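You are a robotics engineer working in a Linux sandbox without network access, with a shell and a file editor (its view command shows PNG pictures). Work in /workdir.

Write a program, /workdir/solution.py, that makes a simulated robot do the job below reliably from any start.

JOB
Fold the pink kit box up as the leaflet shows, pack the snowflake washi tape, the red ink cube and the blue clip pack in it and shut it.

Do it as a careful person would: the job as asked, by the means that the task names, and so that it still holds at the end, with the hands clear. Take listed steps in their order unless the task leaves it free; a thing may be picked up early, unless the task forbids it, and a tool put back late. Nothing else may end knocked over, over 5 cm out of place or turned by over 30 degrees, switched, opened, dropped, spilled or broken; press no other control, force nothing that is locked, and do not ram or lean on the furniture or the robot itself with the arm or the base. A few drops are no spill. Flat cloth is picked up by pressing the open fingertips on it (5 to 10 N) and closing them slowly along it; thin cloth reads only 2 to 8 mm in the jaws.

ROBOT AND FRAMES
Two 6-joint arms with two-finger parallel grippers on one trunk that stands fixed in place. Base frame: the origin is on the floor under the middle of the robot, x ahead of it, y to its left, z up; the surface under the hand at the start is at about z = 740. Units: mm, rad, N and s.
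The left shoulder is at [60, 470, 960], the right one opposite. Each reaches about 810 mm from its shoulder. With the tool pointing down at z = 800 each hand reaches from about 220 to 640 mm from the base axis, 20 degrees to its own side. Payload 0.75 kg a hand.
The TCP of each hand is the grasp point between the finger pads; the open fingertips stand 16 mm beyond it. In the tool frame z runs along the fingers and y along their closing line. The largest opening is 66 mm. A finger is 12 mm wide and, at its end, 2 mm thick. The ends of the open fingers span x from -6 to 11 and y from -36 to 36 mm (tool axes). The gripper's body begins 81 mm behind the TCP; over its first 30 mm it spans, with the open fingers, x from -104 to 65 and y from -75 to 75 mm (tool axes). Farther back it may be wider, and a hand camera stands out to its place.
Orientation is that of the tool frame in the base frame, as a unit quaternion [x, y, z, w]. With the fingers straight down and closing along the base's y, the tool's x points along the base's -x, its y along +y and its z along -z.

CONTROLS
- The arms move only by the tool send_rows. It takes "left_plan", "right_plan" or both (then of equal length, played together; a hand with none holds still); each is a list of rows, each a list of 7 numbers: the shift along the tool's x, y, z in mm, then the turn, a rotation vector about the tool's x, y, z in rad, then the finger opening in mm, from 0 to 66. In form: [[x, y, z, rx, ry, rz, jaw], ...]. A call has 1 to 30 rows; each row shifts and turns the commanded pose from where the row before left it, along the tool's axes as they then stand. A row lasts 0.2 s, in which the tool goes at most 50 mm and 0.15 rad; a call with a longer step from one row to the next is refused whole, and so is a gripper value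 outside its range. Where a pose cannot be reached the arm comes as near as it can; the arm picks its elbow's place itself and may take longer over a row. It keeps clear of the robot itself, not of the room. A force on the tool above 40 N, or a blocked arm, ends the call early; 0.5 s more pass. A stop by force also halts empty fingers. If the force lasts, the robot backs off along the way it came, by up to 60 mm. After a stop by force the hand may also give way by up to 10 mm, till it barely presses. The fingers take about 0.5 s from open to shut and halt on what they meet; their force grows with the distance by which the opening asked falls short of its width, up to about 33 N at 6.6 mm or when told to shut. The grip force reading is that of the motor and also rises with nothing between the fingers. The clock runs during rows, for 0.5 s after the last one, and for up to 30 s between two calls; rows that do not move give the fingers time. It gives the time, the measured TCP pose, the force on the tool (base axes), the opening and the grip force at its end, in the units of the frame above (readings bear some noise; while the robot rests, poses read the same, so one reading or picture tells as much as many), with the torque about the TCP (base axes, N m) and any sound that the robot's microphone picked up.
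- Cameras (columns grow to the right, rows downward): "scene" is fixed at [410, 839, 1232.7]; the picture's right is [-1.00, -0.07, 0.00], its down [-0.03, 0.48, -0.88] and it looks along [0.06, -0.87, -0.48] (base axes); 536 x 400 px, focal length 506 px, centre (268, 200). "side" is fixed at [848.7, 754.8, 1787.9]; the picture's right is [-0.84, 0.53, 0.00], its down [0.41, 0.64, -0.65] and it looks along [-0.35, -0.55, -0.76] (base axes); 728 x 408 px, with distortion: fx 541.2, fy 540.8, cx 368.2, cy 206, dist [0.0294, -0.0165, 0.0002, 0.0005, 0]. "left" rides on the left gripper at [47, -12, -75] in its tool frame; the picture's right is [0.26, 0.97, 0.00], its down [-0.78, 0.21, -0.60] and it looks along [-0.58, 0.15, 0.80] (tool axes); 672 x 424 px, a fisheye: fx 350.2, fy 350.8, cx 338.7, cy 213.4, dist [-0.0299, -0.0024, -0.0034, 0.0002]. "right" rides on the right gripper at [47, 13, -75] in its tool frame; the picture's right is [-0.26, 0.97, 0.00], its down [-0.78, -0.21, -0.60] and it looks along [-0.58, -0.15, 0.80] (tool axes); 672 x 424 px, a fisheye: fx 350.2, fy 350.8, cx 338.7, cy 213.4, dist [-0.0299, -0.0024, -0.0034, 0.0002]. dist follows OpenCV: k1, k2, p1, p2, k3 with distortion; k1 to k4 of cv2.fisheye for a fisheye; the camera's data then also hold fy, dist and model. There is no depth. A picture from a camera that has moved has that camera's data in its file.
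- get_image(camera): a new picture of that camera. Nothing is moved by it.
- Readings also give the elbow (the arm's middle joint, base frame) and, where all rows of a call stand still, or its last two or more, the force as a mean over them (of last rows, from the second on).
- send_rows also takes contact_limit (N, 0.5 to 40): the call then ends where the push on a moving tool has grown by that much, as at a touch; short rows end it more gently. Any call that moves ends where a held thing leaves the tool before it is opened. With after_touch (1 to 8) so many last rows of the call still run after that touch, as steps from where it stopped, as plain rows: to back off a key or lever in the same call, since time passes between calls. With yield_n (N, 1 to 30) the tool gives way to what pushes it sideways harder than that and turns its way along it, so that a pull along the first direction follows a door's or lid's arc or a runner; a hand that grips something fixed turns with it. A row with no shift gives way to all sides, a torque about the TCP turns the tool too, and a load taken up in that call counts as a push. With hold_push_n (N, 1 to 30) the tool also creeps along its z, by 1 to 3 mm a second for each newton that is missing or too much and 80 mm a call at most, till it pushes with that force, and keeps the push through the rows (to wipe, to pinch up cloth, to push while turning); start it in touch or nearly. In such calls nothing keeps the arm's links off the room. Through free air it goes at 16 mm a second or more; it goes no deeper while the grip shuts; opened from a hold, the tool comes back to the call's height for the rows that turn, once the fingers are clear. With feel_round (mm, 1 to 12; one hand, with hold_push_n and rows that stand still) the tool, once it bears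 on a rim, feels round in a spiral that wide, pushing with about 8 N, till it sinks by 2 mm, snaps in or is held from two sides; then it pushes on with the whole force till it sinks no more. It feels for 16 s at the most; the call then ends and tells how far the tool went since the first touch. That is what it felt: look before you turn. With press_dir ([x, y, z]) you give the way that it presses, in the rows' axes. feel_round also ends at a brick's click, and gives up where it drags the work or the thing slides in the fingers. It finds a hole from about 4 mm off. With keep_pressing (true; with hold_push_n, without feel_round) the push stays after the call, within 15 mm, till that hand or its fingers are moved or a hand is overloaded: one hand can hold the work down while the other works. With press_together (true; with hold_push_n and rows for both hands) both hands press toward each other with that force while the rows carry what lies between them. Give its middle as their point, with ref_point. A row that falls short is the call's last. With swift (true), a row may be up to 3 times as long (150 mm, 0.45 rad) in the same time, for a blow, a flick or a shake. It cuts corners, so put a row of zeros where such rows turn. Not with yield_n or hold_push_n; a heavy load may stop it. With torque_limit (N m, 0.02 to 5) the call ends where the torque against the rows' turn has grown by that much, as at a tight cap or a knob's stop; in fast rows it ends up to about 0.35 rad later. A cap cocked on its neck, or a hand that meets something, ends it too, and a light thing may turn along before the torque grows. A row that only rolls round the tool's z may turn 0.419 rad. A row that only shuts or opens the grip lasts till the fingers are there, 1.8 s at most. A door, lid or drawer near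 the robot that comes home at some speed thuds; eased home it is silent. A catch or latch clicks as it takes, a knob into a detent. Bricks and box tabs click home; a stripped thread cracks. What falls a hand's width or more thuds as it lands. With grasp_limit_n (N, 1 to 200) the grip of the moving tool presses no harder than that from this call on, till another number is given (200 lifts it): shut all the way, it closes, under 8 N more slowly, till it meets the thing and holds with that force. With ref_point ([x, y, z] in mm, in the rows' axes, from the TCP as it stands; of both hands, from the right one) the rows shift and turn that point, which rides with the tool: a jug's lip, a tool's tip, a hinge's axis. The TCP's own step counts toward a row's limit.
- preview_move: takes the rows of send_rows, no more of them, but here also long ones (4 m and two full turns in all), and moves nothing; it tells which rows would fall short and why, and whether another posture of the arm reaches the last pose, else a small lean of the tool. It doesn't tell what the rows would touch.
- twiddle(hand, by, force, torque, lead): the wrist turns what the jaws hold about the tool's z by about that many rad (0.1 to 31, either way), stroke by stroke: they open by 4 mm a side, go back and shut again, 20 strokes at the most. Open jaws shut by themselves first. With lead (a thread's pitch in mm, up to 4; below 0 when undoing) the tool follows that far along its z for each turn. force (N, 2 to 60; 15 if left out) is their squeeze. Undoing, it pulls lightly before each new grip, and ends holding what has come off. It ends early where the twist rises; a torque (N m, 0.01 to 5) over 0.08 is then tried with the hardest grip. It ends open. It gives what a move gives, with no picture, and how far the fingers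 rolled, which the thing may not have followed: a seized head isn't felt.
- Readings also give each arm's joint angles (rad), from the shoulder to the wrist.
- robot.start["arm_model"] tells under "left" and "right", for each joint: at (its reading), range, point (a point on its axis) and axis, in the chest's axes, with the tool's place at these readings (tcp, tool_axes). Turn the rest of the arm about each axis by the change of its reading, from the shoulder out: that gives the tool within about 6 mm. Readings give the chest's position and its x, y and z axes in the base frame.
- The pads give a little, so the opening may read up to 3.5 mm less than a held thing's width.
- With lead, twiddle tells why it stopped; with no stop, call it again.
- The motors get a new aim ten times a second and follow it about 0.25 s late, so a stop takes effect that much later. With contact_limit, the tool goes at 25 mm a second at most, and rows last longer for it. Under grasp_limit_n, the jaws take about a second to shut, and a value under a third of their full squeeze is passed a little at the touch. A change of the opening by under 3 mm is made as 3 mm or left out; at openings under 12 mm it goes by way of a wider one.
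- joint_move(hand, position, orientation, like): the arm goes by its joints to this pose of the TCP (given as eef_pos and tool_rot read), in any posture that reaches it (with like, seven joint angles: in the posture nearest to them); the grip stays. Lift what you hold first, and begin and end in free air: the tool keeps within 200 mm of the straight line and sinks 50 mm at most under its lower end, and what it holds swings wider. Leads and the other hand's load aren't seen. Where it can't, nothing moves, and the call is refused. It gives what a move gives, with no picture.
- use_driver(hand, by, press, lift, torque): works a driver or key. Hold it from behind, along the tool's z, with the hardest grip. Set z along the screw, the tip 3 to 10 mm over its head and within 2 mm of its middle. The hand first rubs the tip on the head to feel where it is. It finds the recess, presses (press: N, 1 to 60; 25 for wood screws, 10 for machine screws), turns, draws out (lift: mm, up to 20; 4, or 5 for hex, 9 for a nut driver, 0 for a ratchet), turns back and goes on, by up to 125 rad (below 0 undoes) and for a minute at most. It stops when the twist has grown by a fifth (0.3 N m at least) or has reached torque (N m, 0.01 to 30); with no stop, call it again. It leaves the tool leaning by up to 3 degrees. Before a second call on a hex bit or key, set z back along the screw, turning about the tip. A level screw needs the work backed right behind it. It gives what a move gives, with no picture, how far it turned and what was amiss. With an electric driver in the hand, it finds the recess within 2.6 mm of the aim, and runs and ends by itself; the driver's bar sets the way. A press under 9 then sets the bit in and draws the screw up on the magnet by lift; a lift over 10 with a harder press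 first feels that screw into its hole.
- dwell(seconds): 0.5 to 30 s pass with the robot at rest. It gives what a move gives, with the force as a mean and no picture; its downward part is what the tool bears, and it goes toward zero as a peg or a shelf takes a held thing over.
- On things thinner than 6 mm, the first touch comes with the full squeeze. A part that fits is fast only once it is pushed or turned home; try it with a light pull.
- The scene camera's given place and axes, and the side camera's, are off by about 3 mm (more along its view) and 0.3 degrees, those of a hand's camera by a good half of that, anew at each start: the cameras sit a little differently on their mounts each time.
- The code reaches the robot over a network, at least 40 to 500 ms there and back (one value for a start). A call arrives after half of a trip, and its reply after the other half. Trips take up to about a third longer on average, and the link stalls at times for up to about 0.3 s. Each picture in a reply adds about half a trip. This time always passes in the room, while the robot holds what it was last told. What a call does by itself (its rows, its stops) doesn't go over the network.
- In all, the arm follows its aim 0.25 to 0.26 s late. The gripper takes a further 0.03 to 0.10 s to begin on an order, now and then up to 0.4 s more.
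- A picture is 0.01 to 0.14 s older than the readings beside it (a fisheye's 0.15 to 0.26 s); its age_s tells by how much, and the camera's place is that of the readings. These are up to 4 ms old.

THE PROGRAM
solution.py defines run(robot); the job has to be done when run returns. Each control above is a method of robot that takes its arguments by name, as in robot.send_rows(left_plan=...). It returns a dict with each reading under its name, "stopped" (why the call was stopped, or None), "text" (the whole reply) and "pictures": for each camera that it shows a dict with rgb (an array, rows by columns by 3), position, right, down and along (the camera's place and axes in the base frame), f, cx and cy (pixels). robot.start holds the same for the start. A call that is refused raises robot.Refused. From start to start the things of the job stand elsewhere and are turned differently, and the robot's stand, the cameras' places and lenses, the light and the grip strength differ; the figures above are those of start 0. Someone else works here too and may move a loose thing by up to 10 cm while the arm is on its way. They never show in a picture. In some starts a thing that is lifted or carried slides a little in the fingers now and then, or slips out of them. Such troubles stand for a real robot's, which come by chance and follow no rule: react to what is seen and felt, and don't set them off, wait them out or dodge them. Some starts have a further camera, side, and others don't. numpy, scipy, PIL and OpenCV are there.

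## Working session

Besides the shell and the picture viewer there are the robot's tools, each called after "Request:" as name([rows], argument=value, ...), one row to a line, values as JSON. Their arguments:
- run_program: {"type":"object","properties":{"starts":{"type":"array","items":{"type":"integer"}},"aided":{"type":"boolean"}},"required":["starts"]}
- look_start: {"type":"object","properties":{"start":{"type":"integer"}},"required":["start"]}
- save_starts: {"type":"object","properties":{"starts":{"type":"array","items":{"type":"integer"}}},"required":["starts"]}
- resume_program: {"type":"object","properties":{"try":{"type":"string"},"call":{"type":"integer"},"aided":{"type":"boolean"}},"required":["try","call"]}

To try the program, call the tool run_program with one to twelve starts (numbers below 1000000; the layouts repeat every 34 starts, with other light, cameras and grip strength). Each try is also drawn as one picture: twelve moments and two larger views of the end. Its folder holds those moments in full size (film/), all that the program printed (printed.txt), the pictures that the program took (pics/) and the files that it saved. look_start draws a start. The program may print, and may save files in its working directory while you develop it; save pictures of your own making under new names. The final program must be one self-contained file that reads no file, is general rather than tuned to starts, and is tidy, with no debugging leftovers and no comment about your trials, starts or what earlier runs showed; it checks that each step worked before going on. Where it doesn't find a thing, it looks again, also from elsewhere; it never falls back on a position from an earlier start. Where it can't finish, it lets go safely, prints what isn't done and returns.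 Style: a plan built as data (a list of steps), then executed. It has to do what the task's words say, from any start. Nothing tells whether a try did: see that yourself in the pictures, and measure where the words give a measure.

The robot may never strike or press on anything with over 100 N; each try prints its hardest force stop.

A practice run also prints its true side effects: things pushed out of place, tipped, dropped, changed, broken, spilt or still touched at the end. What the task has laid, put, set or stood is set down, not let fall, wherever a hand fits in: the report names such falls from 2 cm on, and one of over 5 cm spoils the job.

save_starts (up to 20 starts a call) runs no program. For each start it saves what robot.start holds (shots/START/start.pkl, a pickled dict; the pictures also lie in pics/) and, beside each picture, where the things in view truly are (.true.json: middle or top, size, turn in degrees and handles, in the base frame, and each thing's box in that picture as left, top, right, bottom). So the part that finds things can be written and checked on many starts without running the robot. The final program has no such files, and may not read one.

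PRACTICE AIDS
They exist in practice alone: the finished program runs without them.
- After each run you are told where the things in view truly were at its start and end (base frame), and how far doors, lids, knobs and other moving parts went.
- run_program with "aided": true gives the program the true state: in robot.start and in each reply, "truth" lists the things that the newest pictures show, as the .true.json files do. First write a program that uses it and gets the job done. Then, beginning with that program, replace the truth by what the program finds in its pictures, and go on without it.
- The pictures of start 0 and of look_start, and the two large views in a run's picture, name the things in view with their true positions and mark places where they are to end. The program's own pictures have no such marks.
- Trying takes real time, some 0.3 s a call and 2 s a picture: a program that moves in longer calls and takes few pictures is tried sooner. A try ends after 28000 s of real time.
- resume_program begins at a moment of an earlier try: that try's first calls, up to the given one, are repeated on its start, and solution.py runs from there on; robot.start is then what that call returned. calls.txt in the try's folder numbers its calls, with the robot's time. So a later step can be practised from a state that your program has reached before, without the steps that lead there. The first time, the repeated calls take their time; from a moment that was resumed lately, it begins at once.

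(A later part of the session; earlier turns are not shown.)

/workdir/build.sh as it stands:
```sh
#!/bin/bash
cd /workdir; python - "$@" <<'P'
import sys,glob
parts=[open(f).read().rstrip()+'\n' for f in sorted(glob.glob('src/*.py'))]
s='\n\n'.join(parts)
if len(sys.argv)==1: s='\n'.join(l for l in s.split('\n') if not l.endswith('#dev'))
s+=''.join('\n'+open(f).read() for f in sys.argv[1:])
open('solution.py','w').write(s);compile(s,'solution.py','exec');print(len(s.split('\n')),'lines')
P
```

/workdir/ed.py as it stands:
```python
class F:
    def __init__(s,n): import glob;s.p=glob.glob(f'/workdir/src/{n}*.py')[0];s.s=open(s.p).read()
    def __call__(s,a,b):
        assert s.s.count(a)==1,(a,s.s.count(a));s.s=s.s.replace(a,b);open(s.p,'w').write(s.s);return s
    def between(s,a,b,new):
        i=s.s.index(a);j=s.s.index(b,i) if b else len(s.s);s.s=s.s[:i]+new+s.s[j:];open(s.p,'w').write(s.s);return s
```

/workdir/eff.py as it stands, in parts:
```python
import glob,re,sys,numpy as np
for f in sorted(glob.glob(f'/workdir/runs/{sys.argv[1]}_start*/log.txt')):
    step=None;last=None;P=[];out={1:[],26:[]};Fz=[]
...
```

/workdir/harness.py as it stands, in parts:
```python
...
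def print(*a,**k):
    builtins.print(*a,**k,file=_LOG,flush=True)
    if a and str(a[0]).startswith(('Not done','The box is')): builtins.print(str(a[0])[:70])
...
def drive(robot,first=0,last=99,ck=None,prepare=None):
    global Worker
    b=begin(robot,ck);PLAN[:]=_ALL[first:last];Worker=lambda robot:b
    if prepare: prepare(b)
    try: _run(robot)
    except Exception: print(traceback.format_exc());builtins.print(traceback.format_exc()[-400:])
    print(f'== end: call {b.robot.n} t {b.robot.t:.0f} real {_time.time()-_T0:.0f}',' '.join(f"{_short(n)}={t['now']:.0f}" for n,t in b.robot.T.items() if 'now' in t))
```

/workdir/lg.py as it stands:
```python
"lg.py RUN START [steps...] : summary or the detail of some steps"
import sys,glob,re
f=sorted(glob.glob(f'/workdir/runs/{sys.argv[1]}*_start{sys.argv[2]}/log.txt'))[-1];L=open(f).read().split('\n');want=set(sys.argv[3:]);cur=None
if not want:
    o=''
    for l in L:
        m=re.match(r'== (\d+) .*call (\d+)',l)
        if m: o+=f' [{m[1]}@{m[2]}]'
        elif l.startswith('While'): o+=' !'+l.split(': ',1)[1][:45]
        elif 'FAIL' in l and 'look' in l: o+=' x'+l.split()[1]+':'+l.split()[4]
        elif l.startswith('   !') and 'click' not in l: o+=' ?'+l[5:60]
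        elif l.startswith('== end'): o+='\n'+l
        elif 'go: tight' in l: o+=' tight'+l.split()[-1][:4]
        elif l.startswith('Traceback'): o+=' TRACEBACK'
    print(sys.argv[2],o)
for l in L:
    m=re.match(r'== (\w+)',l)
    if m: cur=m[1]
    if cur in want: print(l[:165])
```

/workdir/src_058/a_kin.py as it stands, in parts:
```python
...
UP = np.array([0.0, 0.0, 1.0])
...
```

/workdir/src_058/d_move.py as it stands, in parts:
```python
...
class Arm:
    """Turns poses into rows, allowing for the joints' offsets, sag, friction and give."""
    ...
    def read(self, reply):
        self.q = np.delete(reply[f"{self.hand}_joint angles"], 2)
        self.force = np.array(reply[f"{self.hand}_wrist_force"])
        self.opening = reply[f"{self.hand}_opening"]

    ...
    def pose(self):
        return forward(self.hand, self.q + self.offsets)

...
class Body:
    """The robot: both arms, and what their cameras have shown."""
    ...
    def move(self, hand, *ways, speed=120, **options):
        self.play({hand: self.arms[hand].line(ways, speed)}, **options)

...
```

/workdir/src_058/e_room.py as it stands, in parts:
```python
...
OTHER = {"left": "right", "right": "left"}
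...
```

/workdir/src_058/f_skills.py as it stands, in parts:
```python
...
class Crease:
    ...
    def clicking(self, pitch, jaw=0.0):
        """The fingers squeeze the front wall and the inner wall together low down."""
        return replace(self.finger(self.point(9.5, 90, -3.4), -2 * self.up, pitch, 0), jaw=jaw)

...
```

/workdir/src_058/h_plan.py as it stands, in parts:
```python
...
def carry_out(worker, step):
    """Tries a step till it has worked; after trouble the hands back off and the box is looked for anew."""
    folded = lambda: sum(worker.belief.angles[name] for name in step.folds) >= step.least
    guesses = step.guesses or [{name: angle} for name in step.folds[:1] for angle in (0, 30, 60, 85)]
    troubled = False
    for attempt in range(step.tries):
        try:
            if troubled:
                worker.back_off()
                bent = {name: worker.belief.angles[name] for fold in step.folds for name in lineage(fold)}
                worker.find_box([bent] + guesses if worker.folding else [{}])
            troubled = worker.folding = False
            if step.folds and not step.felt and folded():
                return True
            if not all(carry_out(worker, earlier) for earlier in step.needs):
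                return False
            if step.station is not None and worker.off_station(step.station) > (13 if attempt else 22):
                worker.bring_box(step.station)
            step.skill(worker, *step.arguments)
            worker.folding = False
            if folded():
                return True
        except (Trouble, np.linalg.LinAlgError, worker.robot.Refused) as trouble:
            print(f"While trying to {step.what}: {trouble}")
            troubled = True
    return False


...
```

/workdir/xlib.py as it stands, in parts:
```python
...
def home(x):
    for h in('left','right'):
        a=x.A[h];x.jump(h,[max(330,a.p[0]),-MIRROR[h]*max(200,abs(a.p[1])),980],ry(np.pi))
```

```bash
cd /workdir && grep -H "While trying" runs/05[0-9]_start*/log.txt runs/05[58]_start*/printed.txt | sed 's/runs\///;s/\/log.txt//;s/\/printed.txt//;s/While trying to //' | cut -c1-170 | grep -v "^050" ; ls -d runs/05[1-9]_start* | wc -l; sed -n 224,260p src/f_skills.py; sed -n 489,520p src/f_skills.py
```

```text
051_start17:fold the left side up: the box is not where it was
052_start17:start the left side: the box is not where it was
052_start17:fold the right back ear in: the box is not where it was
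052_start17:raise the back wall: the box is not where it was
052_start17:pack the clip pack: the clip pack is not in the fingers
052_start17:pack the ink cube: the ink cube does not lie in its slot
052_start23:fold the left side up: the box is not where it was
052_start23:fold the right front ear in: the box is not where it was
052_start23:crease the wall top: the box is not where it was
052_start23:fold the right lid wing: the box is not where it was
052_start23:pack the ink cube: the ink cube is not in the fingers
052_start24:fold the right front ear in: the box is not where it was
052_start24:fold the right front ear in: the fingers do not hold the card
052_start24:raise the back wall: the box is not where it was
052_start24:fold the right lid wing: the box is not where it was
052_start24:pack the washi tape: the washi tape is not in the fingers
052_start24:shut the lid: the fingers do not hold the card
052_start24:shut the lid: the box is not to be seen
052_start25:start the right side: the move was stopped: stopped in row 5 (right hand): the force on the tool passed its limit at 41 N (the readings are from after the sto
052_start25:start the front wall: the box is not where it was
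052_start25:crease the wall top: the box is not where it was
052_start25:fold the left lid wing: the fingers do not hold the card
052_start25:pack the clip pack: the clip pack is not in the fingers
052_start25:shut the lid: the fingers do not hold the card
052_start26:fold the right front ear in: the box is not where it was
052_start26:roll the inner wall over: the box is not where it was
052_start26:fold the lid flap: the box is not where it was
052_start26:pack the washi tape: the washi tape is not in the fingers
052_start26:pack the washi tape: the washi tape does not lie in its slot
052_start26:pack the ink cube: the box is not where it was
052_start27:fold the left side up: the box is not where it was
052_start27:fold the right back ear in: the box is not where it was
052_start27:start the back wall: the box is not where it was
052_start27:fold the left lid wing: the fingers do not hold the card
052_start27:pack the clip pack: the box is not where it was
052_start27:pack the ink cube: the ink cube is not in the fingers
052_start28:start the front wall: the box is not where it was
052_start28:fold the front wall up: the box is not where it was
052_start28:fold the lid flap: the box is not where it was
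052_start28:pack the clip pack: the box is not where it was
052_start28:pack the ink cube: the ink cube is not in the fingers
052_start30:fold the right back ear in: the box is not where it was
052_start30:crease the wall top: the box is not where it was
052_start30:fold the left lid wing: the fingers do not hold the card
052_start30:pack the clip pack: the clip pack is not in the fingers
052_start30:shut the lid: the fingers do not hold the card
052_start30:shut the lid: the box is not to be seen
052_start30:shut the lid: the box is not to be seen
052_start30:shut the lid: the box is not to be seen
052_start30:shut the lid: the box is not to be seen
052_start31:start the left side: the box is not where it was
052_start31:fold the right front ear in: the box is not where it was
052_start31:start the back wall: the box is not where it was
052_start31:fold the lid flap: the box is not where it was
052_start31:pack the clip pack: the clip pack is not in the fingers
052_start31:pack the ink cube: the box is not where it was
052_start32:fold the left side up: the box is not where it was
052_start32:fold the left back ear in: the box is not where it was
052_start32:roll the inner wall over: the box is not where it was
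053_start35:start the left side: mischief
053_start35:start the right side: the box is not where it was
053_start35:fold the right front ear in: mischief
053_start35:start the front wall: mischief
053_start35:fold the back wall up: mischief
053_start35:fold the right lid wing: mischief
053_start35:pack the clip pack: the box is not where it was
053_start36:fold the right side up: mischief
053_start36:fold the left front ear in: mischief
053_start36:fold the front wall up: mischief
053_start36:raise the back wall: mischief
053_start36:fold the left lid wing: mischief
053_start36:pack the clip pack: the box is not where it was
053_start37:start the right side: mischief
053_start37:fold the right back ear in: mischief
053_start37:start the front wall: mischief
053_start37:start the back wall: mischief
053_start37:fold the right lid wing: mischief
053_start37:pack the clip pack: the box is not where it was
053_start38:start the right side: mischief
053_start38:fold the right side up: the box is not where it was
053_start38:fold the right back ear in: mischief
053_start38:start the front wall: mischief
053_start38:start the back wall: mischief
053_start38:fold the lid flap: mischief
053_start38:pack the clip pack: the box is not where it was
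053_start38:shut the lid: mischief
053_start39:bring the box between the arms: the move was stopped: stopped in row 5 (right hand): the arm was blocked; the commanded pose is now the measured one
053_start39:fold the right side up: mischief
053_start39:fold the right back ear in: mischief
053_start39:fold the right front ear in: there is no room for both hands
053_start39:fold the right front ear in: there is no room for both hands
053_start39:fold the right front ear in: there is no room for both hands
053_start39:fold the right front ear in: there is no room for both hands
053_start39:fold the right front ear in: there is no room for both hands
053_start39:fold the right front ear in: there is no room for both hands
053_start40:fold the left side up: mischief
053_start40:fold the right side up: the box is not where it was
053_start40:fold the right front ear in: mischief
053_start40:roll the inner wall over: mischief
053_start40:raise the back wall: mischief
053_start40:fold the left lid wing: mischief
053_start40:fold the left lid wing: the fingers do not hold the card
053_start40:fold the left lid wing: the box is not where it was
053_start40:pack the ink cube: the box is not where it was
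053_start40:slide the board back: the move was stopped: stopped in row 3 (right hand): the force on the tool passed its limit at 43 N (the readings are from after the sto
053_start41:fold the left side up: mischief
053_start41:fold the left back ear in: mischief
053_start41:start the front wall: mischief
053_start41:roll the inner wall over: the move was stopped: stopped in row 3 (right hand): the force on the tool passed its limit at 45 N (the readings are from after the
053_start41:raise the back wall: mischief
053_start41:fold the left lid wing: the box is not where it was
053_start41:fold the right lid wing: mischief
053_start41:pack the ink cube: the box is not where it was
053_start41:shut the lid: mischief
053_start42:start the right side: mischief
053_start42:fold the right side up: the box is not where it was
053_start42:fold the right back ear in: mischief
053_start42:crease the wall top: mischief
053_start42:raise the back wall: mischief
053_start42:fold the lid flap: mischief
053_start42:fold the lid flap: the fingers do not hold the card
053_start42:fold the lid flap: the fingers do not hold the card
053_start42:fold the lid flap: the box is not where it was
053_start42:fold the lid flap: the box is not where it was
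053_start42:fold the lid flap: the fingers do not hold the card
053_start43:start the right side: mischief
053_start43:fold the left back ear in: mischief
053_start43:roll the inner wall over: mischief
053_start43:fold the back wall up: the box is not where it was
053_start43:fold the back wall up: the box is not to be seen
053_start43:fold the back wall up: the box is not where it was
053_start43:fold the back wall up: the box is not where it was
053_start43:fold the back wall up: the box is not where it was
053_start43:fold the back wall up: the box is not where it was
053_start44:start the left side: mischief
053_start44:fold the right side up: the box is not where it was
053_start44:fold the right back ear in: mischief
053_start44:crease the wall top: mischief
053_start44:raise the back wall: mischief
053_start44:fold the left lid wing: mischief
053_start44:pack the clip pack: the box is not where it was
054_start39:fold the right side up: mischief
054_start39:fold the left back ear in: mischief
054_start39:crease the wall top: mischief
054_start39:fold the back wall up: mischief
054_start39:fold the left lid wing: mischief
054_start39:pack the ink cube: the box is not where it was
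054_start40:start the right side: the box is not where it was
054_start40:fold the left side up: mischief
054_start40:fold the right front ear in: mischief
054_start40:start the front wall: mischief
054_start40:fold the back wall up: mischief
054_start40:fold the left lid wing: mischief
054_start40:pack the ink cube: the box is not where it was
054_start40:shut the lid: mischief
054_start42:fold the left side up: mischief
054_start42:fold the left back ear in: mischief
054_start42:fold the front wall up: mischief
054_start42:start the back wall: mischief
054_start42:fold the left lid wing: mischief
054_start42:pack the ink cube: the box is not where it was
054_start42:pack the ink cube: the ink cube is not in the fingers
054_start42:shut the lid: mischief
054_start43:fold the right side up: mischief
054_start43:fold the left front ear in: mischief
054_start43:fold the front wall up: mischief
054_start43:start the back wall: mischief
054_start43:fold the left lid wing: the box is not where it was
054_start43:fold the right lid wing: mischief
054_start43:shut the lid: the box is not where it was
054_start45:start the right side: mischief
054_start45:fold the right side up: the box is not where it was
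054_start45:fold the left front ear in: mischief
054_start45:fold the front wall up: mischief
054_start45:start the back wall: mischief
054_start45:fold the lid flap: mischief
054_start45:pack the ink cube: the box is not where it was
054_start45:shut the lid: mischief
054_start46:fold the left side up: mischief
054_start46:fold the left back ear in: mischief
054_start46:fold the front wall up: mischief
054_start46:raise the back wall: mischief
054_start46:fold the left lid wing: the box is not where it was
054_start46:fold the left lid wing: the fingers do not hold the card
054_start46:fold the left lid wing: the fingers do not hold the card
054_start46:fold the lid flap: mischief
054_start46:shut the lid: mischief
054_start47:start the right side: the box is not where it was
054_start47:fold the left side up: mischief
054_start47:fold the right front ear in: mischief
054_start47:start the front wall: mischief
054_start47:fold the back wall up: mischief
054_start47:fold the left lid wing: mischief
054_start47:pack the ink cube: the box is not where it was
054_start48:start the right side: the box is not where it was
054_start48:fold the left side up: mischief
054_start48:fold the left back ear in: mischief
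054_start48:fold the front wall up: mischief
054_start48:fold the back wall up: mischief
054_start48:fold the right lid wing: mischief
054_start48:shut the lid: mischief
054_start49:start the right side: mischief
054_start49:fold the left front ear in: mischief
054_start49:roll the inner wall over: mischief
054_start49:start the back wall: mischief
054_start49:fold the left lid wing: mischief
054_start49:shut the lid: the box is not where it was
054_start50:fold the left side up: mischief
054_start50:fold the left front ear in: mischief
054_start50:roll the inner wall over: mischief
054_start50:fold the back wall up: mischief
054_start50:fold the left lid wing: the box is not where it was
054_start50:fold the lid flap: mischief
054_start50:shut the lid: the box is not where it was
054_start50:shut the lid: the move was stopped: stopped in row 6 (left hand): the force on the tool passed its limit at 42 N (the readings are from after the stop); the c
057_start9:slide the board aside: the fingertips did not land where they should
059_start126:roll the inner wall over: the move was stopped: stopped in row 2 (left hand): the force on the tool passed its limit at 40 N (the readings are from after the
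059_start126:roll the inner wall over: the inner wall's tabs did not go home
059_start126:roll the inner wall over: the box is not where it was
059_start126:roll the inner wall over: the inner wall does not go over the ears
059_start126:roll the inner wall over: the box does not look as it should
059_start126:roll the inner wall over: the move was stopped: stopped in row 18 (right hand): the force on the tool passed its limit at 52 N (the readings are from after t
059_start133:pack the washi tape: the move was stopped: stopped in row 9 (right hand): the held thing left the tool; the commanded pose is now the measured one
055_start101:slide the board back: the move was stopped: stopped in row 6 (right hand): the force on the tool passed its limit at 44 N (the readings are from after the st
055_start101:slide the board back: the board would not slide back
055_start102:pack the washi tape: the move was stopped: stopped in row 1 (right hand): the held thing left the tool; the commanded pose is now the measured one
055_start102:pack the ink cube: the move was stopped: stopped in row 7 (right hand): the held thing left the tool; the commanded pose is now the measured one
058_start115:fold the right front ear in: there is no room for both hands
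85
    def touch_down(self, hand, way):
        steps = self.arms[hand].landing(way)
        self.go(hand, steps[0].moved(25 * UP))
        self.move(hand, steps[0], speed=60, free=True)
        self.move(hand, *steps[1:], speed=20)

    def press_down(self, hand, way):
        """Sets the fingertips on a surface, and tells how much higher it lies than was thought."""
        arm = self.arms[hand]
        self.touch_down(hand, way)
        for _ in range(3):
            miss = (arm.pose[0] - arm.aim.p)[2]
            if abs(miss) > 2.5:
                self.move(hand, replace(arm.aim, p=arm.aim.p + miss * UP), speed=30)
        if abs(arm.aim.p[2] - way.p[2]) > 16:
            raise Trouble("the fingertips did not land where they should")
        return arm.aim.p[2] - way.p[2]

    def park(self):
        for hand in sorted(HANDS, key=lambda hand: -self.arms[hand].aim.p[2]):
            self.go(hand, PARKED[hand])

    def rise(self, hand, height=60):
        way = self.arms[hand].aim
        self.move(hand, *[way.moved(z * UP) for z in (0, 8, height - 3, height)], free=True)

    def together(self, hand, *ways, speed=120, **options):
        """Moves a hand while the other, which holds the card down, bears against most of its push."""
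        steps, hold = self.arms[hand].line(ways, speed), self.arms[OTHER[hand]].aim
        bearing = [replace(hold, push=hold.push * UP - 0.65 * step.push * [1, 1, 0]) for step in steps]
        self.play({hand: steps, OTHER[hand]: bearing}, **options)

    def best_hold(self, hand, spots, force, card, others):
        """The place and attitude in which a hand can hold the card down with most room, and that room."""
        ways = [(touching(spot, R, -force * UP), lean) for spot in spots for lean, R in attitudes((0, 15, 30, 42))]
        return max(((room(hand, [way], card, others) - lean / 20, way) for way, lean in ways), key=lambda pair: pair[0])

    def take_up(self, hand, ready, hold):
        """Brings the hands to work: one waits and looks while the other holds the card down."""
        spot = self.in_box_frame(hold.p)
        self.go(OTHER[hand], PARKED[OTHER[hand]])
        self.go(hand, ready)
        self.confirm_box(hand)
        self.press_down(OTHER[hand], replace(hold, p=self.at(*spot, hold.p[2] - TABLE)))
        self.belief.loosen_place(1.5)
        if not self.look(hand) and self.belief.match < 0.17:
            raise Trouble("the box is not where it was")
        self.folding = True

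    def confirm_box(self, hand):
        """Makes sure that the box lies about where it was thought to, looking from elsewhere too if need be,
        and gives the difference."""
        before, way = self.belief.place, self.arms[hand].aim
        self.belief.loosen_place(3)
        if not self.look(hand):
            seen = self.survey(hand, self.at(0, 0, 20))
            self.go(hand, way)
            if not seen:
                raise Trouble("the box is not where it was")
        if self.off_station(before) > 15:
            raise Trouble("the box has moved")
        return (self.belief.place - before) * [1, 1, 0]

    def let_up(self, hand):
        way = self.arms[hand].aim
        self.move(hand, way.moved(0), way.moved(12 * UP), speed=20)
        self.move(hand, way.moved(-70 * way.R[:, 2]), free=True)

    def find_edge(self, hand, crease, length, reach, force):
```

```bash
cd /workdir && python - <<'P'
import glob,re
for f in sorted(glob.glob('runs/05[1-49]_start*/log.txt')):
    L=open(f).read().split('== 14 ')
    if len(L)<2: continue
    t=L[1].split('\n==')[0].split('\n')
    r=[l for l in t if ' roll_over:' in l and ' r ' in l]
    ln=[int(re.search(r'roll_over:(\d+)',l)[1]) for l in r]
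    if not r: continue
    k=[l for l,n in zip(r,ln) if n>=min(ln)+6]
    e=max(float(re.search(r' e \S+,(\S+) F',l)[1]) for l in r)
    print(f.split('/')[1][:3],f.split('/')[1][9:],'emax',e,len(k),' || '.join(re.sub(r'.* r \S+ ','',l).split('|')[0].strip()[:22]+' '+l.split()[-1] for l in k[:2]))
P
```

```text
051 15 emax 17.0 0 
051 16 emax 1.0 0 
051 17 emax 6.0 0 
051 18 emax 6.0 0 
051 19 emax 6.0 0 
051 20 emax -0.0 0 
051 21 emax 6.0 0 
051 22 emax 4.0 0 
051 33 emax 7.0 0 
051 4 emax 4.0 0 
051 5 emax 5.0 0 
051 9 emax 5.0 0 
052 17 emax 3.0 0 
052 23 emax 3.0 0 
052 24 emax 6.0 0 
052 25 emax 7.0 0 
052 26 emax 1.0 0 
052 27 emax 2.0 0 
052 28 emax 3.0 0 
052 30 emax 2.0 0 
052 31 emax 5.0 0 
052 32 emax 2.0 0 
053 35 emax 1.0 0 
053 36 emax 3.0 0 
053 37 emax 4.0 0 
053 38 emax 3.0 0 
053 40 emax 4.0 0 
053 41 emax 35.0 0 
053 42 emax 3.0 0 
053 43 emax 6.0 0 
053 44 emax 4.0 0 
054 39 emax 5.0 2 z2 t1 rs=88 fw=90 wt=6 o10.4 || wt=80 iw=100 bw=-0 lid o8.6
054 40 emax 5.0 2 z2 t2 ls=88 fw=90 wt=7 o10.0 || wt=80 iw=100 bw=-0 lid o8.5
054 42 emax 1.0 2 wt=74 iw=106 bw=-3 lid o10.7 || wt=81 iw=100 bw=-0 lid o8.4
054 43 emax 5.0 2 fw=90 wt=68 iw=110 o10.7 || wt=80 iw=100 o8.2
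054 45 emax 8.0 2 fw=90 wt=65 iw=114 bw= o10.1 || wt=79 iw=102 bw=-0 lid o8.4
054 46 emax 7.0 2 lfe=90 ls=88 wt=68 iw= o10.2 || fw=90 wt=80 iw=101 bw= o8.4
054 47 emax 5.0 2 z2 t1 lid=4 bw=-5 rs=8 o9.8 || lid=0 bw=-0 wt=80 iw=1 o8.3
054 48 emax 6.0 2 lfe=90 wt=73 iw=106 ls o10.6 || wt=81 iw=100 o8.5
054 49 emax 5.0 2 iw=106 wt=72 ls=88 rs= o10.4 || iw=100 wt=81 o8.3
054 50 emax 2.0 2 ls=88 bw=-2 fw=90 wt=6 o10.4 || bw=-0 wt=80 iw=100 o8.4
059 123 emax 5.0 2 fw=90 wt=69 iw=110 rs= o10.4 || wt=80 iw=100 bw=-0 lid o8.5
059 124 emax 4.0 2 z2 t1 fw=90 wt=69 iw=1 o9.8 || wt=80 iw=101 bw=-0 lid o8.3
059 125 emax 16.0 2 lfe=90 wt=68 iw=110 rf o11.0 || wt=80 iw=100 o8.4
059 126 emax 27.0 9 z3 t2 iw=104 ls=88 wt= o12.0 || iw=92 wt=18 fw=56 rfe= o37.2
059 127 emax 3.0 2 z2 t1 rs=88 fw=90 wt=6 o10.0 || wt=80 bw=-0 iw=100 lid o8.2
059 128 emax 3.0 2 z2 t1 ls=88 bw=-6 fw=9 o9.6 || bw=-0 wt=80 iw=101 lid o8.4
059 129 emax 5.0 2 z2 t2 ls=88 iw=112 wt= o9.6 || iw=101 wt=80 bw=-0 lid o8.4
059 130 emax 6.0 2 z2 t1 ls=88 lfe=90 wt= o10.2 || wt=80 iw=100 bw=-0 lid o8.3
059 131 emax 0.0 2 z2 t2 ls=88 fw=90 wt=7 o9.7 || wt=80 bw=-0 iw=101 lid o8.4
059 132 emax 4.0 2 ls=88 fw=90 wt=73 iw=1 o10.6 || wt=81 iw=100 bw=-0 lid o8.4
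059 133 emax 3.0 2 rs=88 bw=-3 wt=73 ls=8 o10.3 || bw=-0 wt=80 iw=100 lid o8.4
059 134 emax 3.0 2 fw=90 rs=88 wt=72 bw=- o10.1 || wt=80 bw=-0 iw=100 lid o8.3
```

```bash
cd /workdir && python lg.py 053 41 14 | cut -c1-180 | grep -v re-anchor; python lg.py 051 15 14 | cut -c1-180 | grep roll_; python - <<'P'
import glob,re
for f in sorted(glob.glob('runs/05[1-49]_start*/log.txt')):
    L=open(f).read().split('== 14 ')
    if len(L)<2: continue
    t=L[1].split('\n==')[0].split('\n')
    r=[l for l in t if ' roll_over:' in l and ' r ' in l]
    if not r: continue
    g=lambda k:(re.search(k+r'=(\d+)',r[0]) or [0,'-'])[1]
    F=max(float(re.search(r' F \S+,(\S+) o',l)[1]) for l in r)
    print(f"{f.split('/')[1][1:3]}/{f.split('/')[1][9:]} {g('lfe')},{g('rfe')} iw{g('iw')} z{re.search(r'@.*,(.*) e',r[0])[1]} F{F:.0f}",end=' | ')
P
```

```text
== 14 roll the inner wall over: call 451 t 1006 real 1053
   plan 26 right ('front wall', -1, 0)
   look 454 right ok 91/103 s0 [-5.7  0.1  0.4] ls=85/70
   look 458 right ok 64/72 s0 [-5.7  0.7  0.5] ls=85/70
460 roll_over:1538 r 351,7,2 fw=92 wt=76 rfe=112 ls=86 lfe=127 iw=13 rs=87 |@2,-52,33 e 2,-6,1 F -6,-12,16 o56.6
461 roll_over:1540 r 351,8,2 wt=83 ls=92 iw=11 rs=90 |@4,-48,34 e 4,-1,9 F -8,-13,25 o48.1
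462 roll_over:1540 r 351,8,2  |@4,-47,41 e 4,3,21 F -11,-16,29 o41.1
463 roll_over:1540 r 352,8,2 wt=81 rfe=113 lfe=125 iw=15 |@4,-46,47 e 4,8,32 F -11,-16,31 o38.9
464 roll_over:1542 r 352,8,2 wt=86 iw=8 |@5,-56,46 e 5,7,35 F -10,-13,36 o20.0
   ! 465 stops so far: 1, the hardest at 45 N | stopped in row 3 (right hand): the force on the tool passed its limit at 45 N (the readings are from after the stop);
465 roll_over:1543 r 352,9,3 fw=90 wt=89 rfe=106 lfe=118 iw=7 |@6,-55,46 e 0,0,0 F 1,1,4 o22.9
While trying to roll the inner wall over: the move was stopped: stopped in row 3 (right hand): the force on the tool passed its limit at 45 N (the readings are from 
   look 473 scene ok 257/264 s0 [3.3 0.8 0.2] 
   look 473 side ok 167/190 s0 [2.4 0.9 0.1] 
   look 475 left ok 249/274 s3 [-1.   0.7  0.1] fw=45/52 iw=9/2
   look 481 left ok 220/234 s2 [-2.   0.7  0.1] 
   look 481 left ok 271/284 s2 [-2.8  0.5  0.1] 
   look 481 left ok 190/205 s5 [-3.8  1.   0.2] 
   look 483 left ok 87/87 s0 [-4.1  1.3  0.1] 
487 drag:1162 l 353,44,1 fw=52 wt=52 rfe=85 ls=84 lfe=86 iw=2 rs=81 |@-2,174,3 e -2,-1,-0 F 1,5,9 o0.0
488 drag:1164 l 354,12,2  |@-3,136,3 e -2,-1,-0 F -2,7,13 o0.0
489 drag:1166 l 354,12,2  |@-3,136,2 e -2,-1,-0 F -1,0,13 o0.0
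   look 491 scene ok 211/220 s0 [ 0.5  3.1 -0.2] 
   look 493 left ok 202/255 s1 [-3.2  1.4 -0.2] 
   plan 26 right ('front wall', -1, 0)
   look 496 right ok 80/84 s0 [-4.7  1.6 -0.2] 
   look 500 right ok 50/54 s0 [-4.7  0.7 -0.1] 
502 roll_over:1538 r 354,13,2 fw=91 wt=88 rfe=106 ls=91 lfe=101 iw=13 rs=92 |@2,-52,26 e 2,-6,-6 F -3,-6,8 o56.2
503 roll_over:1540 r 354,13,2 wt=84 rfe=105 iw=22 |@3,-49,27 e 3,-1,2 F -4,-7,16 o47.7
504 roll_over:1540 r 354,13,2 fw=89 wt=97 rfe=90 lfe=90 iw=42 rs=90 |@-1,-53,14 e -1,-3,-7 F -2,-1,2 o39.6
505 roll_over:1540 r 354,13,2 iw=58 |@-1,-57,12 e -1,-2,-4 F -3,-6,2 o27.8
506 roll_over:1542 r 354,13,2 fw=90 wt=69 ls=88 iw=110 rs=88 bw=-1 |@-0,-63,11 e -0,-0,0 F 3,5,3 o10.4
   ! 507 heard: click, click | stops so far: 1, the hardest at 45 N
507 roll_over:1543 r 354,13,2 wt=81 iw=100 bw=-0 |@0,-64,11 e 0,-1,-0 F 2,3,1 o8.1
   look 512 right ok 199/221 s3 [-5.7 -0.9  0. ] wt=89/81 iw=90/98
512 -> done 354,13,2 iw=98
336 roll_over:1500 r 344,9,7 lfe=101 ls=91 iw=9 fw=86 wt=92 rfe=108 rs=92 |@-0,-52,29 e -0,-6,-4 F -3,-4,9 o56.4
337 roll_over:1502 r 344,9,7 iw=12 wt=90 |@2,-47,32 e 2,0,6 F -5,-7,18 o49.0
338 roll_over:1502 r 344,9,7 lfe=96 ls=89 iw=23 wt=84 rfe=107 |@3,-46,38 e 3,4,17 F -10,-12,26 o42.2
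340 roll_over:1502 l 344,9,7 lfe=90 ls=88 iw=79 fw=89 wt=77 rfe=90 rs=88 |@-1,91,5 e -1,-1,0 F -1,1,18 o0.0
340 roll_over:1502 r 344,9,7  |@-0,-53,15 e -0,1,-0 F -3,-4,1 o27.2
341 roll_over:1504 r 345,10,7 iw=110 fw=90 wt=69 bw=-1 |@1,-60,15 e 1,3,4 F 4,3,2 o10.6
342 roll_over:1505 r 344,10,7 iw=100 wt=80 bw=-0 |@-0,-61,14 e -0,2,3 F 3,1,1 o8.4
51/15 101,108 iw9 z29 F26 | 51/16 102,105 iw16 z28 F9 | 51/17 107,112 iw10 z28 F21 | 51/18 102,109 iw8 z27 F17 | 51/19 103,108 iw14 z28 F9 | 51/20 98,100 iw26 z25 F6 | 51/21 107,112 iw12 z28 F22 | 51/22 101,109 iw12 z26 F17 | 51/33 101,110 iw8 z27 F17 | 51/4 102,104 iw14 z27 F8 | 51/5 103,106 iw12 z28 F8 | 51/9 103,109 iw10 z27 F16 | 52/17 102,106 iw15 z29 F10 | 52/23 104,109 iw13 z28 F17 | 52/24 105,112 iw10 z28 F16 | 52/25 99,106 iw11 z27 F8 | 52/26 106,110 iw21 z30 F13 | 52/27 102,105 iw14 z28 F10 | 52/28 102,108 iw12 z26 F7 | 52/30 106,108 iw12 z27 F10 | 52/31 98,104 iw14 z28 F9 | 52/32 100,- iw21 z29 F8 | 53/35 102,107 iw14 z28 F9 | 53/36 101,106 iw14 z26 F10 | 53/37 102,109 iw13 z30 F15 | 53/38 100,105 iw12 z28 F6 | 53/40 106,111 iw12 z28 F19 | 53/41 127,112 iw13 z33 F36 | 53/42 103,107 iw10 z27 F6 | 53/43 104,110 iw9 z28 F19 | 53/44 96,103 iw11 z27 F13 | 54/39 101,106 iw15 z28 F8 | 54/40 105,110 iw12 z29 F16 | 54/42 103,105 iw11 z26 F6 | 54/43 108,110 iw8 z27 F16 | 54/45 102,109 iw9 z27 F6 | 54/46 102,109 iw9 z26 F6 | 54/47 104,109 iw11 z27 F8 | 54/48 103,108 iw11 z28 F8 | 54/49 109,111 iw9 z29 F14 | 54/50 108,108 iw8 z28 F11 | 59/123 103,108 iw11 z27 F9 | 59/124 102,109 iw9 z26 F17 | 59/125 106,113 iw8 z28 F27 | 59/126 103,110 iw9 z28 F26 | 59/127 101,105 iw20 z30 F8 | 59/128 102,107 iw11 z26 F14 | 59/129 108,110 iw11 z29 F18 | 59/130 103,109 iw11 z29 F6 | 59/131 103,107 iw28 z31 F13 | 59/132 101,106 iw9 z26 F6 | 59/133 102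,109 iw10 z27 F8 | 59/134 103,108 iw13 z28 F13 | 
```

```bash
cd /workdir && python - <<'P'
from ed import F
f=F('f_')
f('''        for _ in range(3):
            self.move(hand, *[crease.clicking(pitch) for pitch in (91, 88, 85, 82, 80)])
            self.move(hand, *[crease.clicking(pitch) for pitch in (84, 88, 92, 94, 90)])
            locked = 6 < self.arms[hand].opening < 11
            if locked:
                break
''','''        hold = self.arms[OTHER[hand]].aim
        locked = any(self.click_home(hand, crease, hold) for _ in range(3))
''')
f('''    def roll_over(self):
''','''    def click_home(self, hand, crease, hold):
        """Pinches and rocks the rolled wall, and tells whether its tabs went home. If the tray kicks so hard that
        the move is stopped, the wall stays pinched, or it would spring open, and the other hand holds more lightly."""
        try:
            self.move(hand, *[crease.clicking(pitch) for pitch in (91, 88, 85, 82, 80)])
            self.move(hand, *[crease.clicking(pitch) for pitch in (84, 88, 92, 94, 90)])
        except Trouble:
            if np.linalg.norm(self.arms[hand].pose[0] - crease.clicking(90).p) > 25:
                raise
            self.move(OTHER[hand], replace(hold, push=0.6 * hold.push), speed=30)
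            return False
        return 6 < self.arms[hand].opening < 11

    def roll_over(self):
''')
P
cat > x10.py <<'P'
def run(robot):
    drive(robot,14,16,'/workdir/runs/059_start126/ck_14.pkl')
P
./build.sh harness.py x10.py; grep -n "re-anchor" src/*.py
```

```text
2194 lines
src/d_move.py:132:            print('   re-anchor', self.known, misses * 1000, p1 - p0)  #dev
```

Request:
resume_program(try="059_start126", call=289, aided=true)

```text
start 126: the program ran to its end; ended at 739 s after 42 calls; force stops 0; side effects: kb board was pushed out of place; picture: runs/060_start126/film.png
truly, at the start (base frame, mm): pink kit box middle [441.0, 134.0, 741.0], turned 0.0 degrees; snowflake washi tape middle [414.0, -112.0, 757.0], turned 18.0 degrees; pink kit box inside top [441.0, 136.0, 743.0], turned 0.0 degrees; red ink cube middle [424.0, -191.0, 757.0], turned -174.0 degrees; blue clip pack middle [409.0, -268.0, 757.0], turned 172.0 degrees; goods board middle [416.0, -191.0, 744.0], turned 178.0 degrees; pink kit box left front ear middle [340.0, 42.0, 741.0], turned to -0.0 degrees (shut 90.0, open 0.0); pink kit box inner wall middle [440.0, -9.0, 741.0], turned to 0.0 degrees (shut 90.0, open 0.0); pink kit box left side middle [340.0, 134.0, 741.0], turned to -0.0 degrees (shut 90.0, open 0.0); pink kit box wall top middle [440.0, 17.0, 741.0], turned to -0.0 degrees (shut 90.0, open 0.0); pink kit box left back ear middle [341.0, 224.0, 741.0], turned to 0.0 degrees (shut 90.0, open 0.0); pink kit box front wall middle [440.0, 44.0, 741.0], turned to -0.0 degrees (shut 90.0, open 0.0); pink kit box back wall middle [441.0, 225.0, 741.0], turned to -0.0 degrees (shut 90.0, open 0.0); pink kit box right front ear middle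 [540.0, 42.0, 741.0], turned to -0.0 degrees (shut 90.0, open 0.0); pink kit box left lid wing middle [351.0, 313.0, 741.0], turned to 0.0 degrees (shut 90.0, open 0.0); pink kit box right side middle [541.0, 134.0, 741.0], turned to -0.0 degrees (shut 90.0, open 0.0)
truly, at the end (base frame, mm): pink kit box middle [342.0, 14.0, 742.0], turned 6.0 degrees; snowflake washi tape middle [411.0, -247.0, 757.0], turned 20.0 degrees; pink kit box inside top [342.0, 16.0, 743.0], turned 6.0 degrees; red ink cube middle [424.0, -324.0, 757.0], turned -172.0 degrees; blue clip pack middle [412.0, -403.0, 757.0], turned 174.0 degrees; pink kit box lid flap middle [316.0, 268.0, 753.0], turned to 1.2 degrees (shut 90.0, open 0.0); goods board middle [416.0, -325.0, 744.0], turned -180.0 degrees; pink kit box lid middle [324.0, 189.0, 746.0], turned to 4.6 degrees (shut 90.0, open 0.0); pink kit box right lid wing middle [413.0, 200.0, 747.0], turned to 0.1 degrees (shut 90.0, open 0.0); pink kit box left lid wing middle [235.0, 182.0, 747.0], turned to 1.3 degrees (shut 90.0, open 0.0); pink kit box back wall middle [333.0, 104.0, 741.0], turned to -0.0 degrees (shut 90.0, open 0.0); pink kit box right back ear middle [386.0, 85.0, 765.0], turned to 84.9 degrees (shut 90.0, open 0.0); pink kit box left back ear middle [285.0, 74.0, 765.0], turned to 85.7 degrees (shut 90.0, open 0.0); pink kit box wall top middle [348.0, -49.0, 789.0], turned to 80.7 degrees (shut 90.0, open 0.0); pink kit box left front ear middle [301.0, -53.0, 766.0], turned to 89.6 degrees (shut 90.0, open 0.0); pink kit box front wall middle [348.0, -52.0, 765.0], turned to 89.5 degrees (shut 90.0, open 0.0)
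truly, parts that move: pink kit box left front ear turns from 90 (shut) to 0 (open) degrees: -0 at the start, -18.4 to 146.2 on the way, 89.6 at the end; pink kit box inner wall turns from 90 (shut) to 0 (open) degrees: 0 at the start, -0.6 to 109.8 on the way, 98.3 at the end; pink kit box left side turns from 90 (shut) to 0 (open) degrees: -0 at the start, -0 to 142.7 on the way, 88.9 at the end; pink kit box wall top turns from 90 (shut) to 0 (open) degrees: -0 at the start, -1 to 97.3 on the way, 80.7 at the end; pink kit box left back ear turns from 90 (shut) to 0 (open) degrees: 0 at the start, -18.4 to 146.8 on the way, 85.7 at the end; pink kit box front wall turns from 90 (shut) to 0 (open) degrees: -0 at the start, -3.3 to 91.1 on the way, 89.5 at the end; pink kit box back wall turns from 90 (shut) to 0 (open) degrees: -0 at the start, -4.3 to 11.6 on the way, -0 at the end; pink kit box right front ear turns from 90 (shut) to 0 (open) degrees: -0 at the start, -8.3 to 146.2 on the way, 89.6 at the end
The box is folded, packed and shut.
```

```bash
cd /workdir && cat > x10.py <<'P'
_line=Arm.line;ONCE=[1]
_pl0=Body.play
def _pl3(b,steps,free=False,**o):
    f=_sys._getframe(2)
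    if f.f_code.co_name=='click_home' and ONCE:
        ONCE.pop();h=b.arms['left'].aim
        steps={**steps,'left':[replace(h,push=-f_*UP) for f_ in (35,60,75)]}
    _pl0(b,steps,free,**o)
Body.play=_pl3
def run(robot):
    drive(robot,14,15,'/workdir/runs/059_start126/ck_14.pkl')
P
./build.sh harness.py x10.py
```

```text
2203 lines
```

Request:
resume_program(try="059_start126", call=289, aided=true)

```text
start 126: the program ran to its end; ended at 707 s after 26 calls; force stops 1, the hardest at 47 N; side effects: kb board was pushed out of place; picture: runs/061_start126/film.png
truly, at the start (base frame, mm): pink kit box middle [441.0, 134.0, 741.0], turned 0.0 degrees; snowflake washi tape middle [414.0, -112.0, 757.0], turned 18.0 degrees; pink kit box inside top [441.0, 136.0, 743.0], turned 0.0 degrees; red ink cube middle [424.0, -191.0, 757.0], turned -174.0 degrees; blue clip pack middle [409.0, -268.0, 757.0], turned 172.0 degrees; goods board middle [416.0, -191.0, 744.0], turned 178.0 degrees; pink kit box left front ear middle [340.0, 42.0, 741.0], turned to -0.0 degrees (shut 90.0, open 0.0); pink kit box inner wall middle [440.0, -9.0, 741.0], turned to 0.0 degrees (shut 90.0, open 0.0); pink kit box left side middle [340.0, 134.0, 741.0], turned to -0.0 degrees (shut 90.0, open 0.0); pink kit box wall top middle [440.0, 17.0, 741.0], turned to -0.0 degrees (shut 90.0, open 0.0); pink kit box left back ear middle [341.0, 224.0, 741.0], turned to 0.0 degrees (shut 90.0, open 0.0); pink kit box front wall middle [440.0, 44.0, 741.0], turned to -0.0 degrees (shut 90.0, open 0.0); pink kit box back wall middle [441.0, 225.0, 741.0], turned to -0.0 degrees (shut 90.0, open 0.0); pink kit box right front ear middle [540.0, 42.0, 741.0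], turned to -0.0 degrees (shut 90.0, open 0.0); pink kit box left lid wing middle [351.0, 313.0, 741.0], turned to 0.0 degrees (shut 90.0, open 0.0); pink kit box right side middle [541.0, 134.0, 741.0], turned to -0.0 degrees (shut 90.0, open 0.0)
truly, at the end (base frame, mm): pink kit box middle [346.0, 14.0, 742.0], turned 6.0 degrees; snowflake washi tape middle [411.0, -247.0, 757.0], turned 20.0 degrees; pink kit box inside top [346.0, 16.0, 743.0], turned 6.0 degrees; red ink cube middle [424.0, -324.0, 757.0], turned -172.0 degrees; blue clip pack middle [412.0, -403.0, 757.0], turned 174.0 degrees; pink kit box lid flap middle [318.0, 268.0, 742.0], turned to 0.3 degrees (shut 90.0, open 0.0); goods board middle [416.0, -325.0, 744.0], turned -180.0 degrees; pink kit box lid middle [327.0, 188.0, 742.0], turned to 0.2 degrees (shut 90.0, open 0.0); pink kit box right lid wing middle [416.0, 201.0, 742.0], turned to 0.1 degrees (shut 90.0, open 0.0); pink kit box left lid wing middle [238.0, 181.0, 742.0], turned to 1.3 degrees (shut 90.0, open 0.0); pink kit box back wall middle [336.0, 104.0, 742.0], turned to -0.0 degrees (shut 90.0, open 0.0); pink kit box right back ear middle [389.0, 85.0, 765.0], turned to 84.9 degrees (shut 90.0, open 0.0); pink kit box left back ear middle [288.0, 73.0, 765.0], turned to 85.7 degrees (shut 90.0, open 0.0); pink kit box wall top middle [353.0, -49.0, 789.0], turned to 79.9 degrees (shut 90.0, open 0.0); pink kit box left front ear middle [305.0, -54.0, 766.0], turned to 89.6 degrees (shut 90.0, open 0.0); pink kit box front wall middle [353.0, -52.0, 765.0], turned to 89.5 degrees (shut 90.0, open 0.0)
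truly, parts that move: pink kit box left front ear turns from 90 (shut) to 0 (open) degrees: -0 at the start, -0 to 104 on the way, 89.6 at the end; pink kit box inner wall turns from 90 (shut) to 0 (open) degrees: 0 at the start, 0 to 109.6 on the way, 99.1 at the end; pink kit box left side turns from 90 (shut) to 0 (open) degrees: -0 at the start, -0 to 90.7 on the way, 88.9 at the end; pink kit box wall top turns from 90 (shut) to 0 (open) degrees: -0 at the start, -0 to 89.8 on the way, 79.9 at the end; pink kit box left back ear turns from 90 (shut) to 0 (open) degrees: 0 at the start, 0 to 85.7 on the way, 85.7 at the end; pink kit box front wall turns from 90 (shut) to 0 (open) degrees: -0 at the start, -0 to 91.1 on the way, 89.5 at the end; pink kit box back wall turns from 90 (shut) to 0 (open) degrees: -0 at the start, -3.6 to 1.1 on the way, -0 at the end; pink kit box right front ear turns from 90 (shut) to 0 (open) degrees: -0 at the start, -0 to 110.9 on the way, 89.6 at the end
The box is folded, packed and shut.
```

```bash
cd /workdir && python lg.py 061 126 14 | cut -c1-190
```

```text
== 14 roll the inner wall over: call 289 t 653 real 1
   plan 24 right ('front wall', -1, 0)
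   look 292 right ok 96/110 s0 [-2.1 -0.8  0.6] 
   look 296 right ok 65/78 s0 [-2.7 -0.7  0.7] 
298 roll_over:1615 r 342,14,5 lfe=104 iw=10 ls=91 wt=88 lbe=86 fw=91 rfe=111 llw=1 rs=92 rbe=85 |@-0,-49,28 e -0,-2,-4 F -3,-3,7 o56.0
299 roll_over:1617 r 342,14,5 iw=15 wt=86 rfe=110 |@1,-46,31 e 1,1,5 F -4,-5,17 o48.0
   ! 300 stopped in row 7 (right hand): the held thing left the tool; the commanded pose is now the measured one
301 roll_over:1617 l 342,14,5 lfe=89 iw=53 ls=89 wt=88 fw=88 rfe=89 rs=89 |@2,90,5 e 1,-2,1 F 1,-1,16 o0.0
301 roll_over:1617 r 342,14,5  |@-3,-52,16 e -3,-2,-4 F 0,1,1 o37.8
302 roll_over:1617 r 342,14,5 iw=65 wt=90 |@-4,-55,19 e -4,-1,4 F -4,-3,2 o26.0
   ! 303 stops so far: 1, the hardest at 47 N | stopped in row 4 (left hand): the force on the tool passed its limit at 47 N (the readings are from after the stop); 
303 click_hom:1596 r 342,13,5 z2 t1 iw=108 ls=88 wt=72 fw=90 bw=1 rs=88 |@-2,-63,22 e 0,0,0 F -2,-3,1 o8.5
304 click_hom:1601 l 343,12,5 iw=110 wt=70 |@1,90,5 e 0,-2,0 F -1,-1,8 o0.0
305 click_hom:1596 r 345,14,6 z2 t1 iw=109 wt=72 bw=-4 lid=3 |@2,-62,21 e 2,1,10 F 0,-0,8 o9.8
   ! 306 heard: click, click | stops so far: 1, the hardest at 47 N
306 click_hom:1597 r 345,14,6 iw=100 wt=80 bw=-0 lid=0 |@1,-63,19 e 1,0,8 F 1,-0,6 o8.5
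   re-anchor guessed [ -1.1  -2.   18.4   6.6 -17.5 -10.9] [-1.5 -1.  -4.2]
   re-anchor guessed [ 2.3  6.1 11.2 -1.4  0.2 -2.5] [-5.   2.6 -5.6]
   look 311 right ok 227/258 s11 [-3.8  0.1  0.1] wt=89/80 iw=90/99
311 -> done 346,14,6 iw=99
The box is folded, packed and shut.
```

```bash
cd /workdir && ./build.sh && awk 'length>120' solution.py | wc -l; cp -r src src_062
```

```text
2091 lines
0
```

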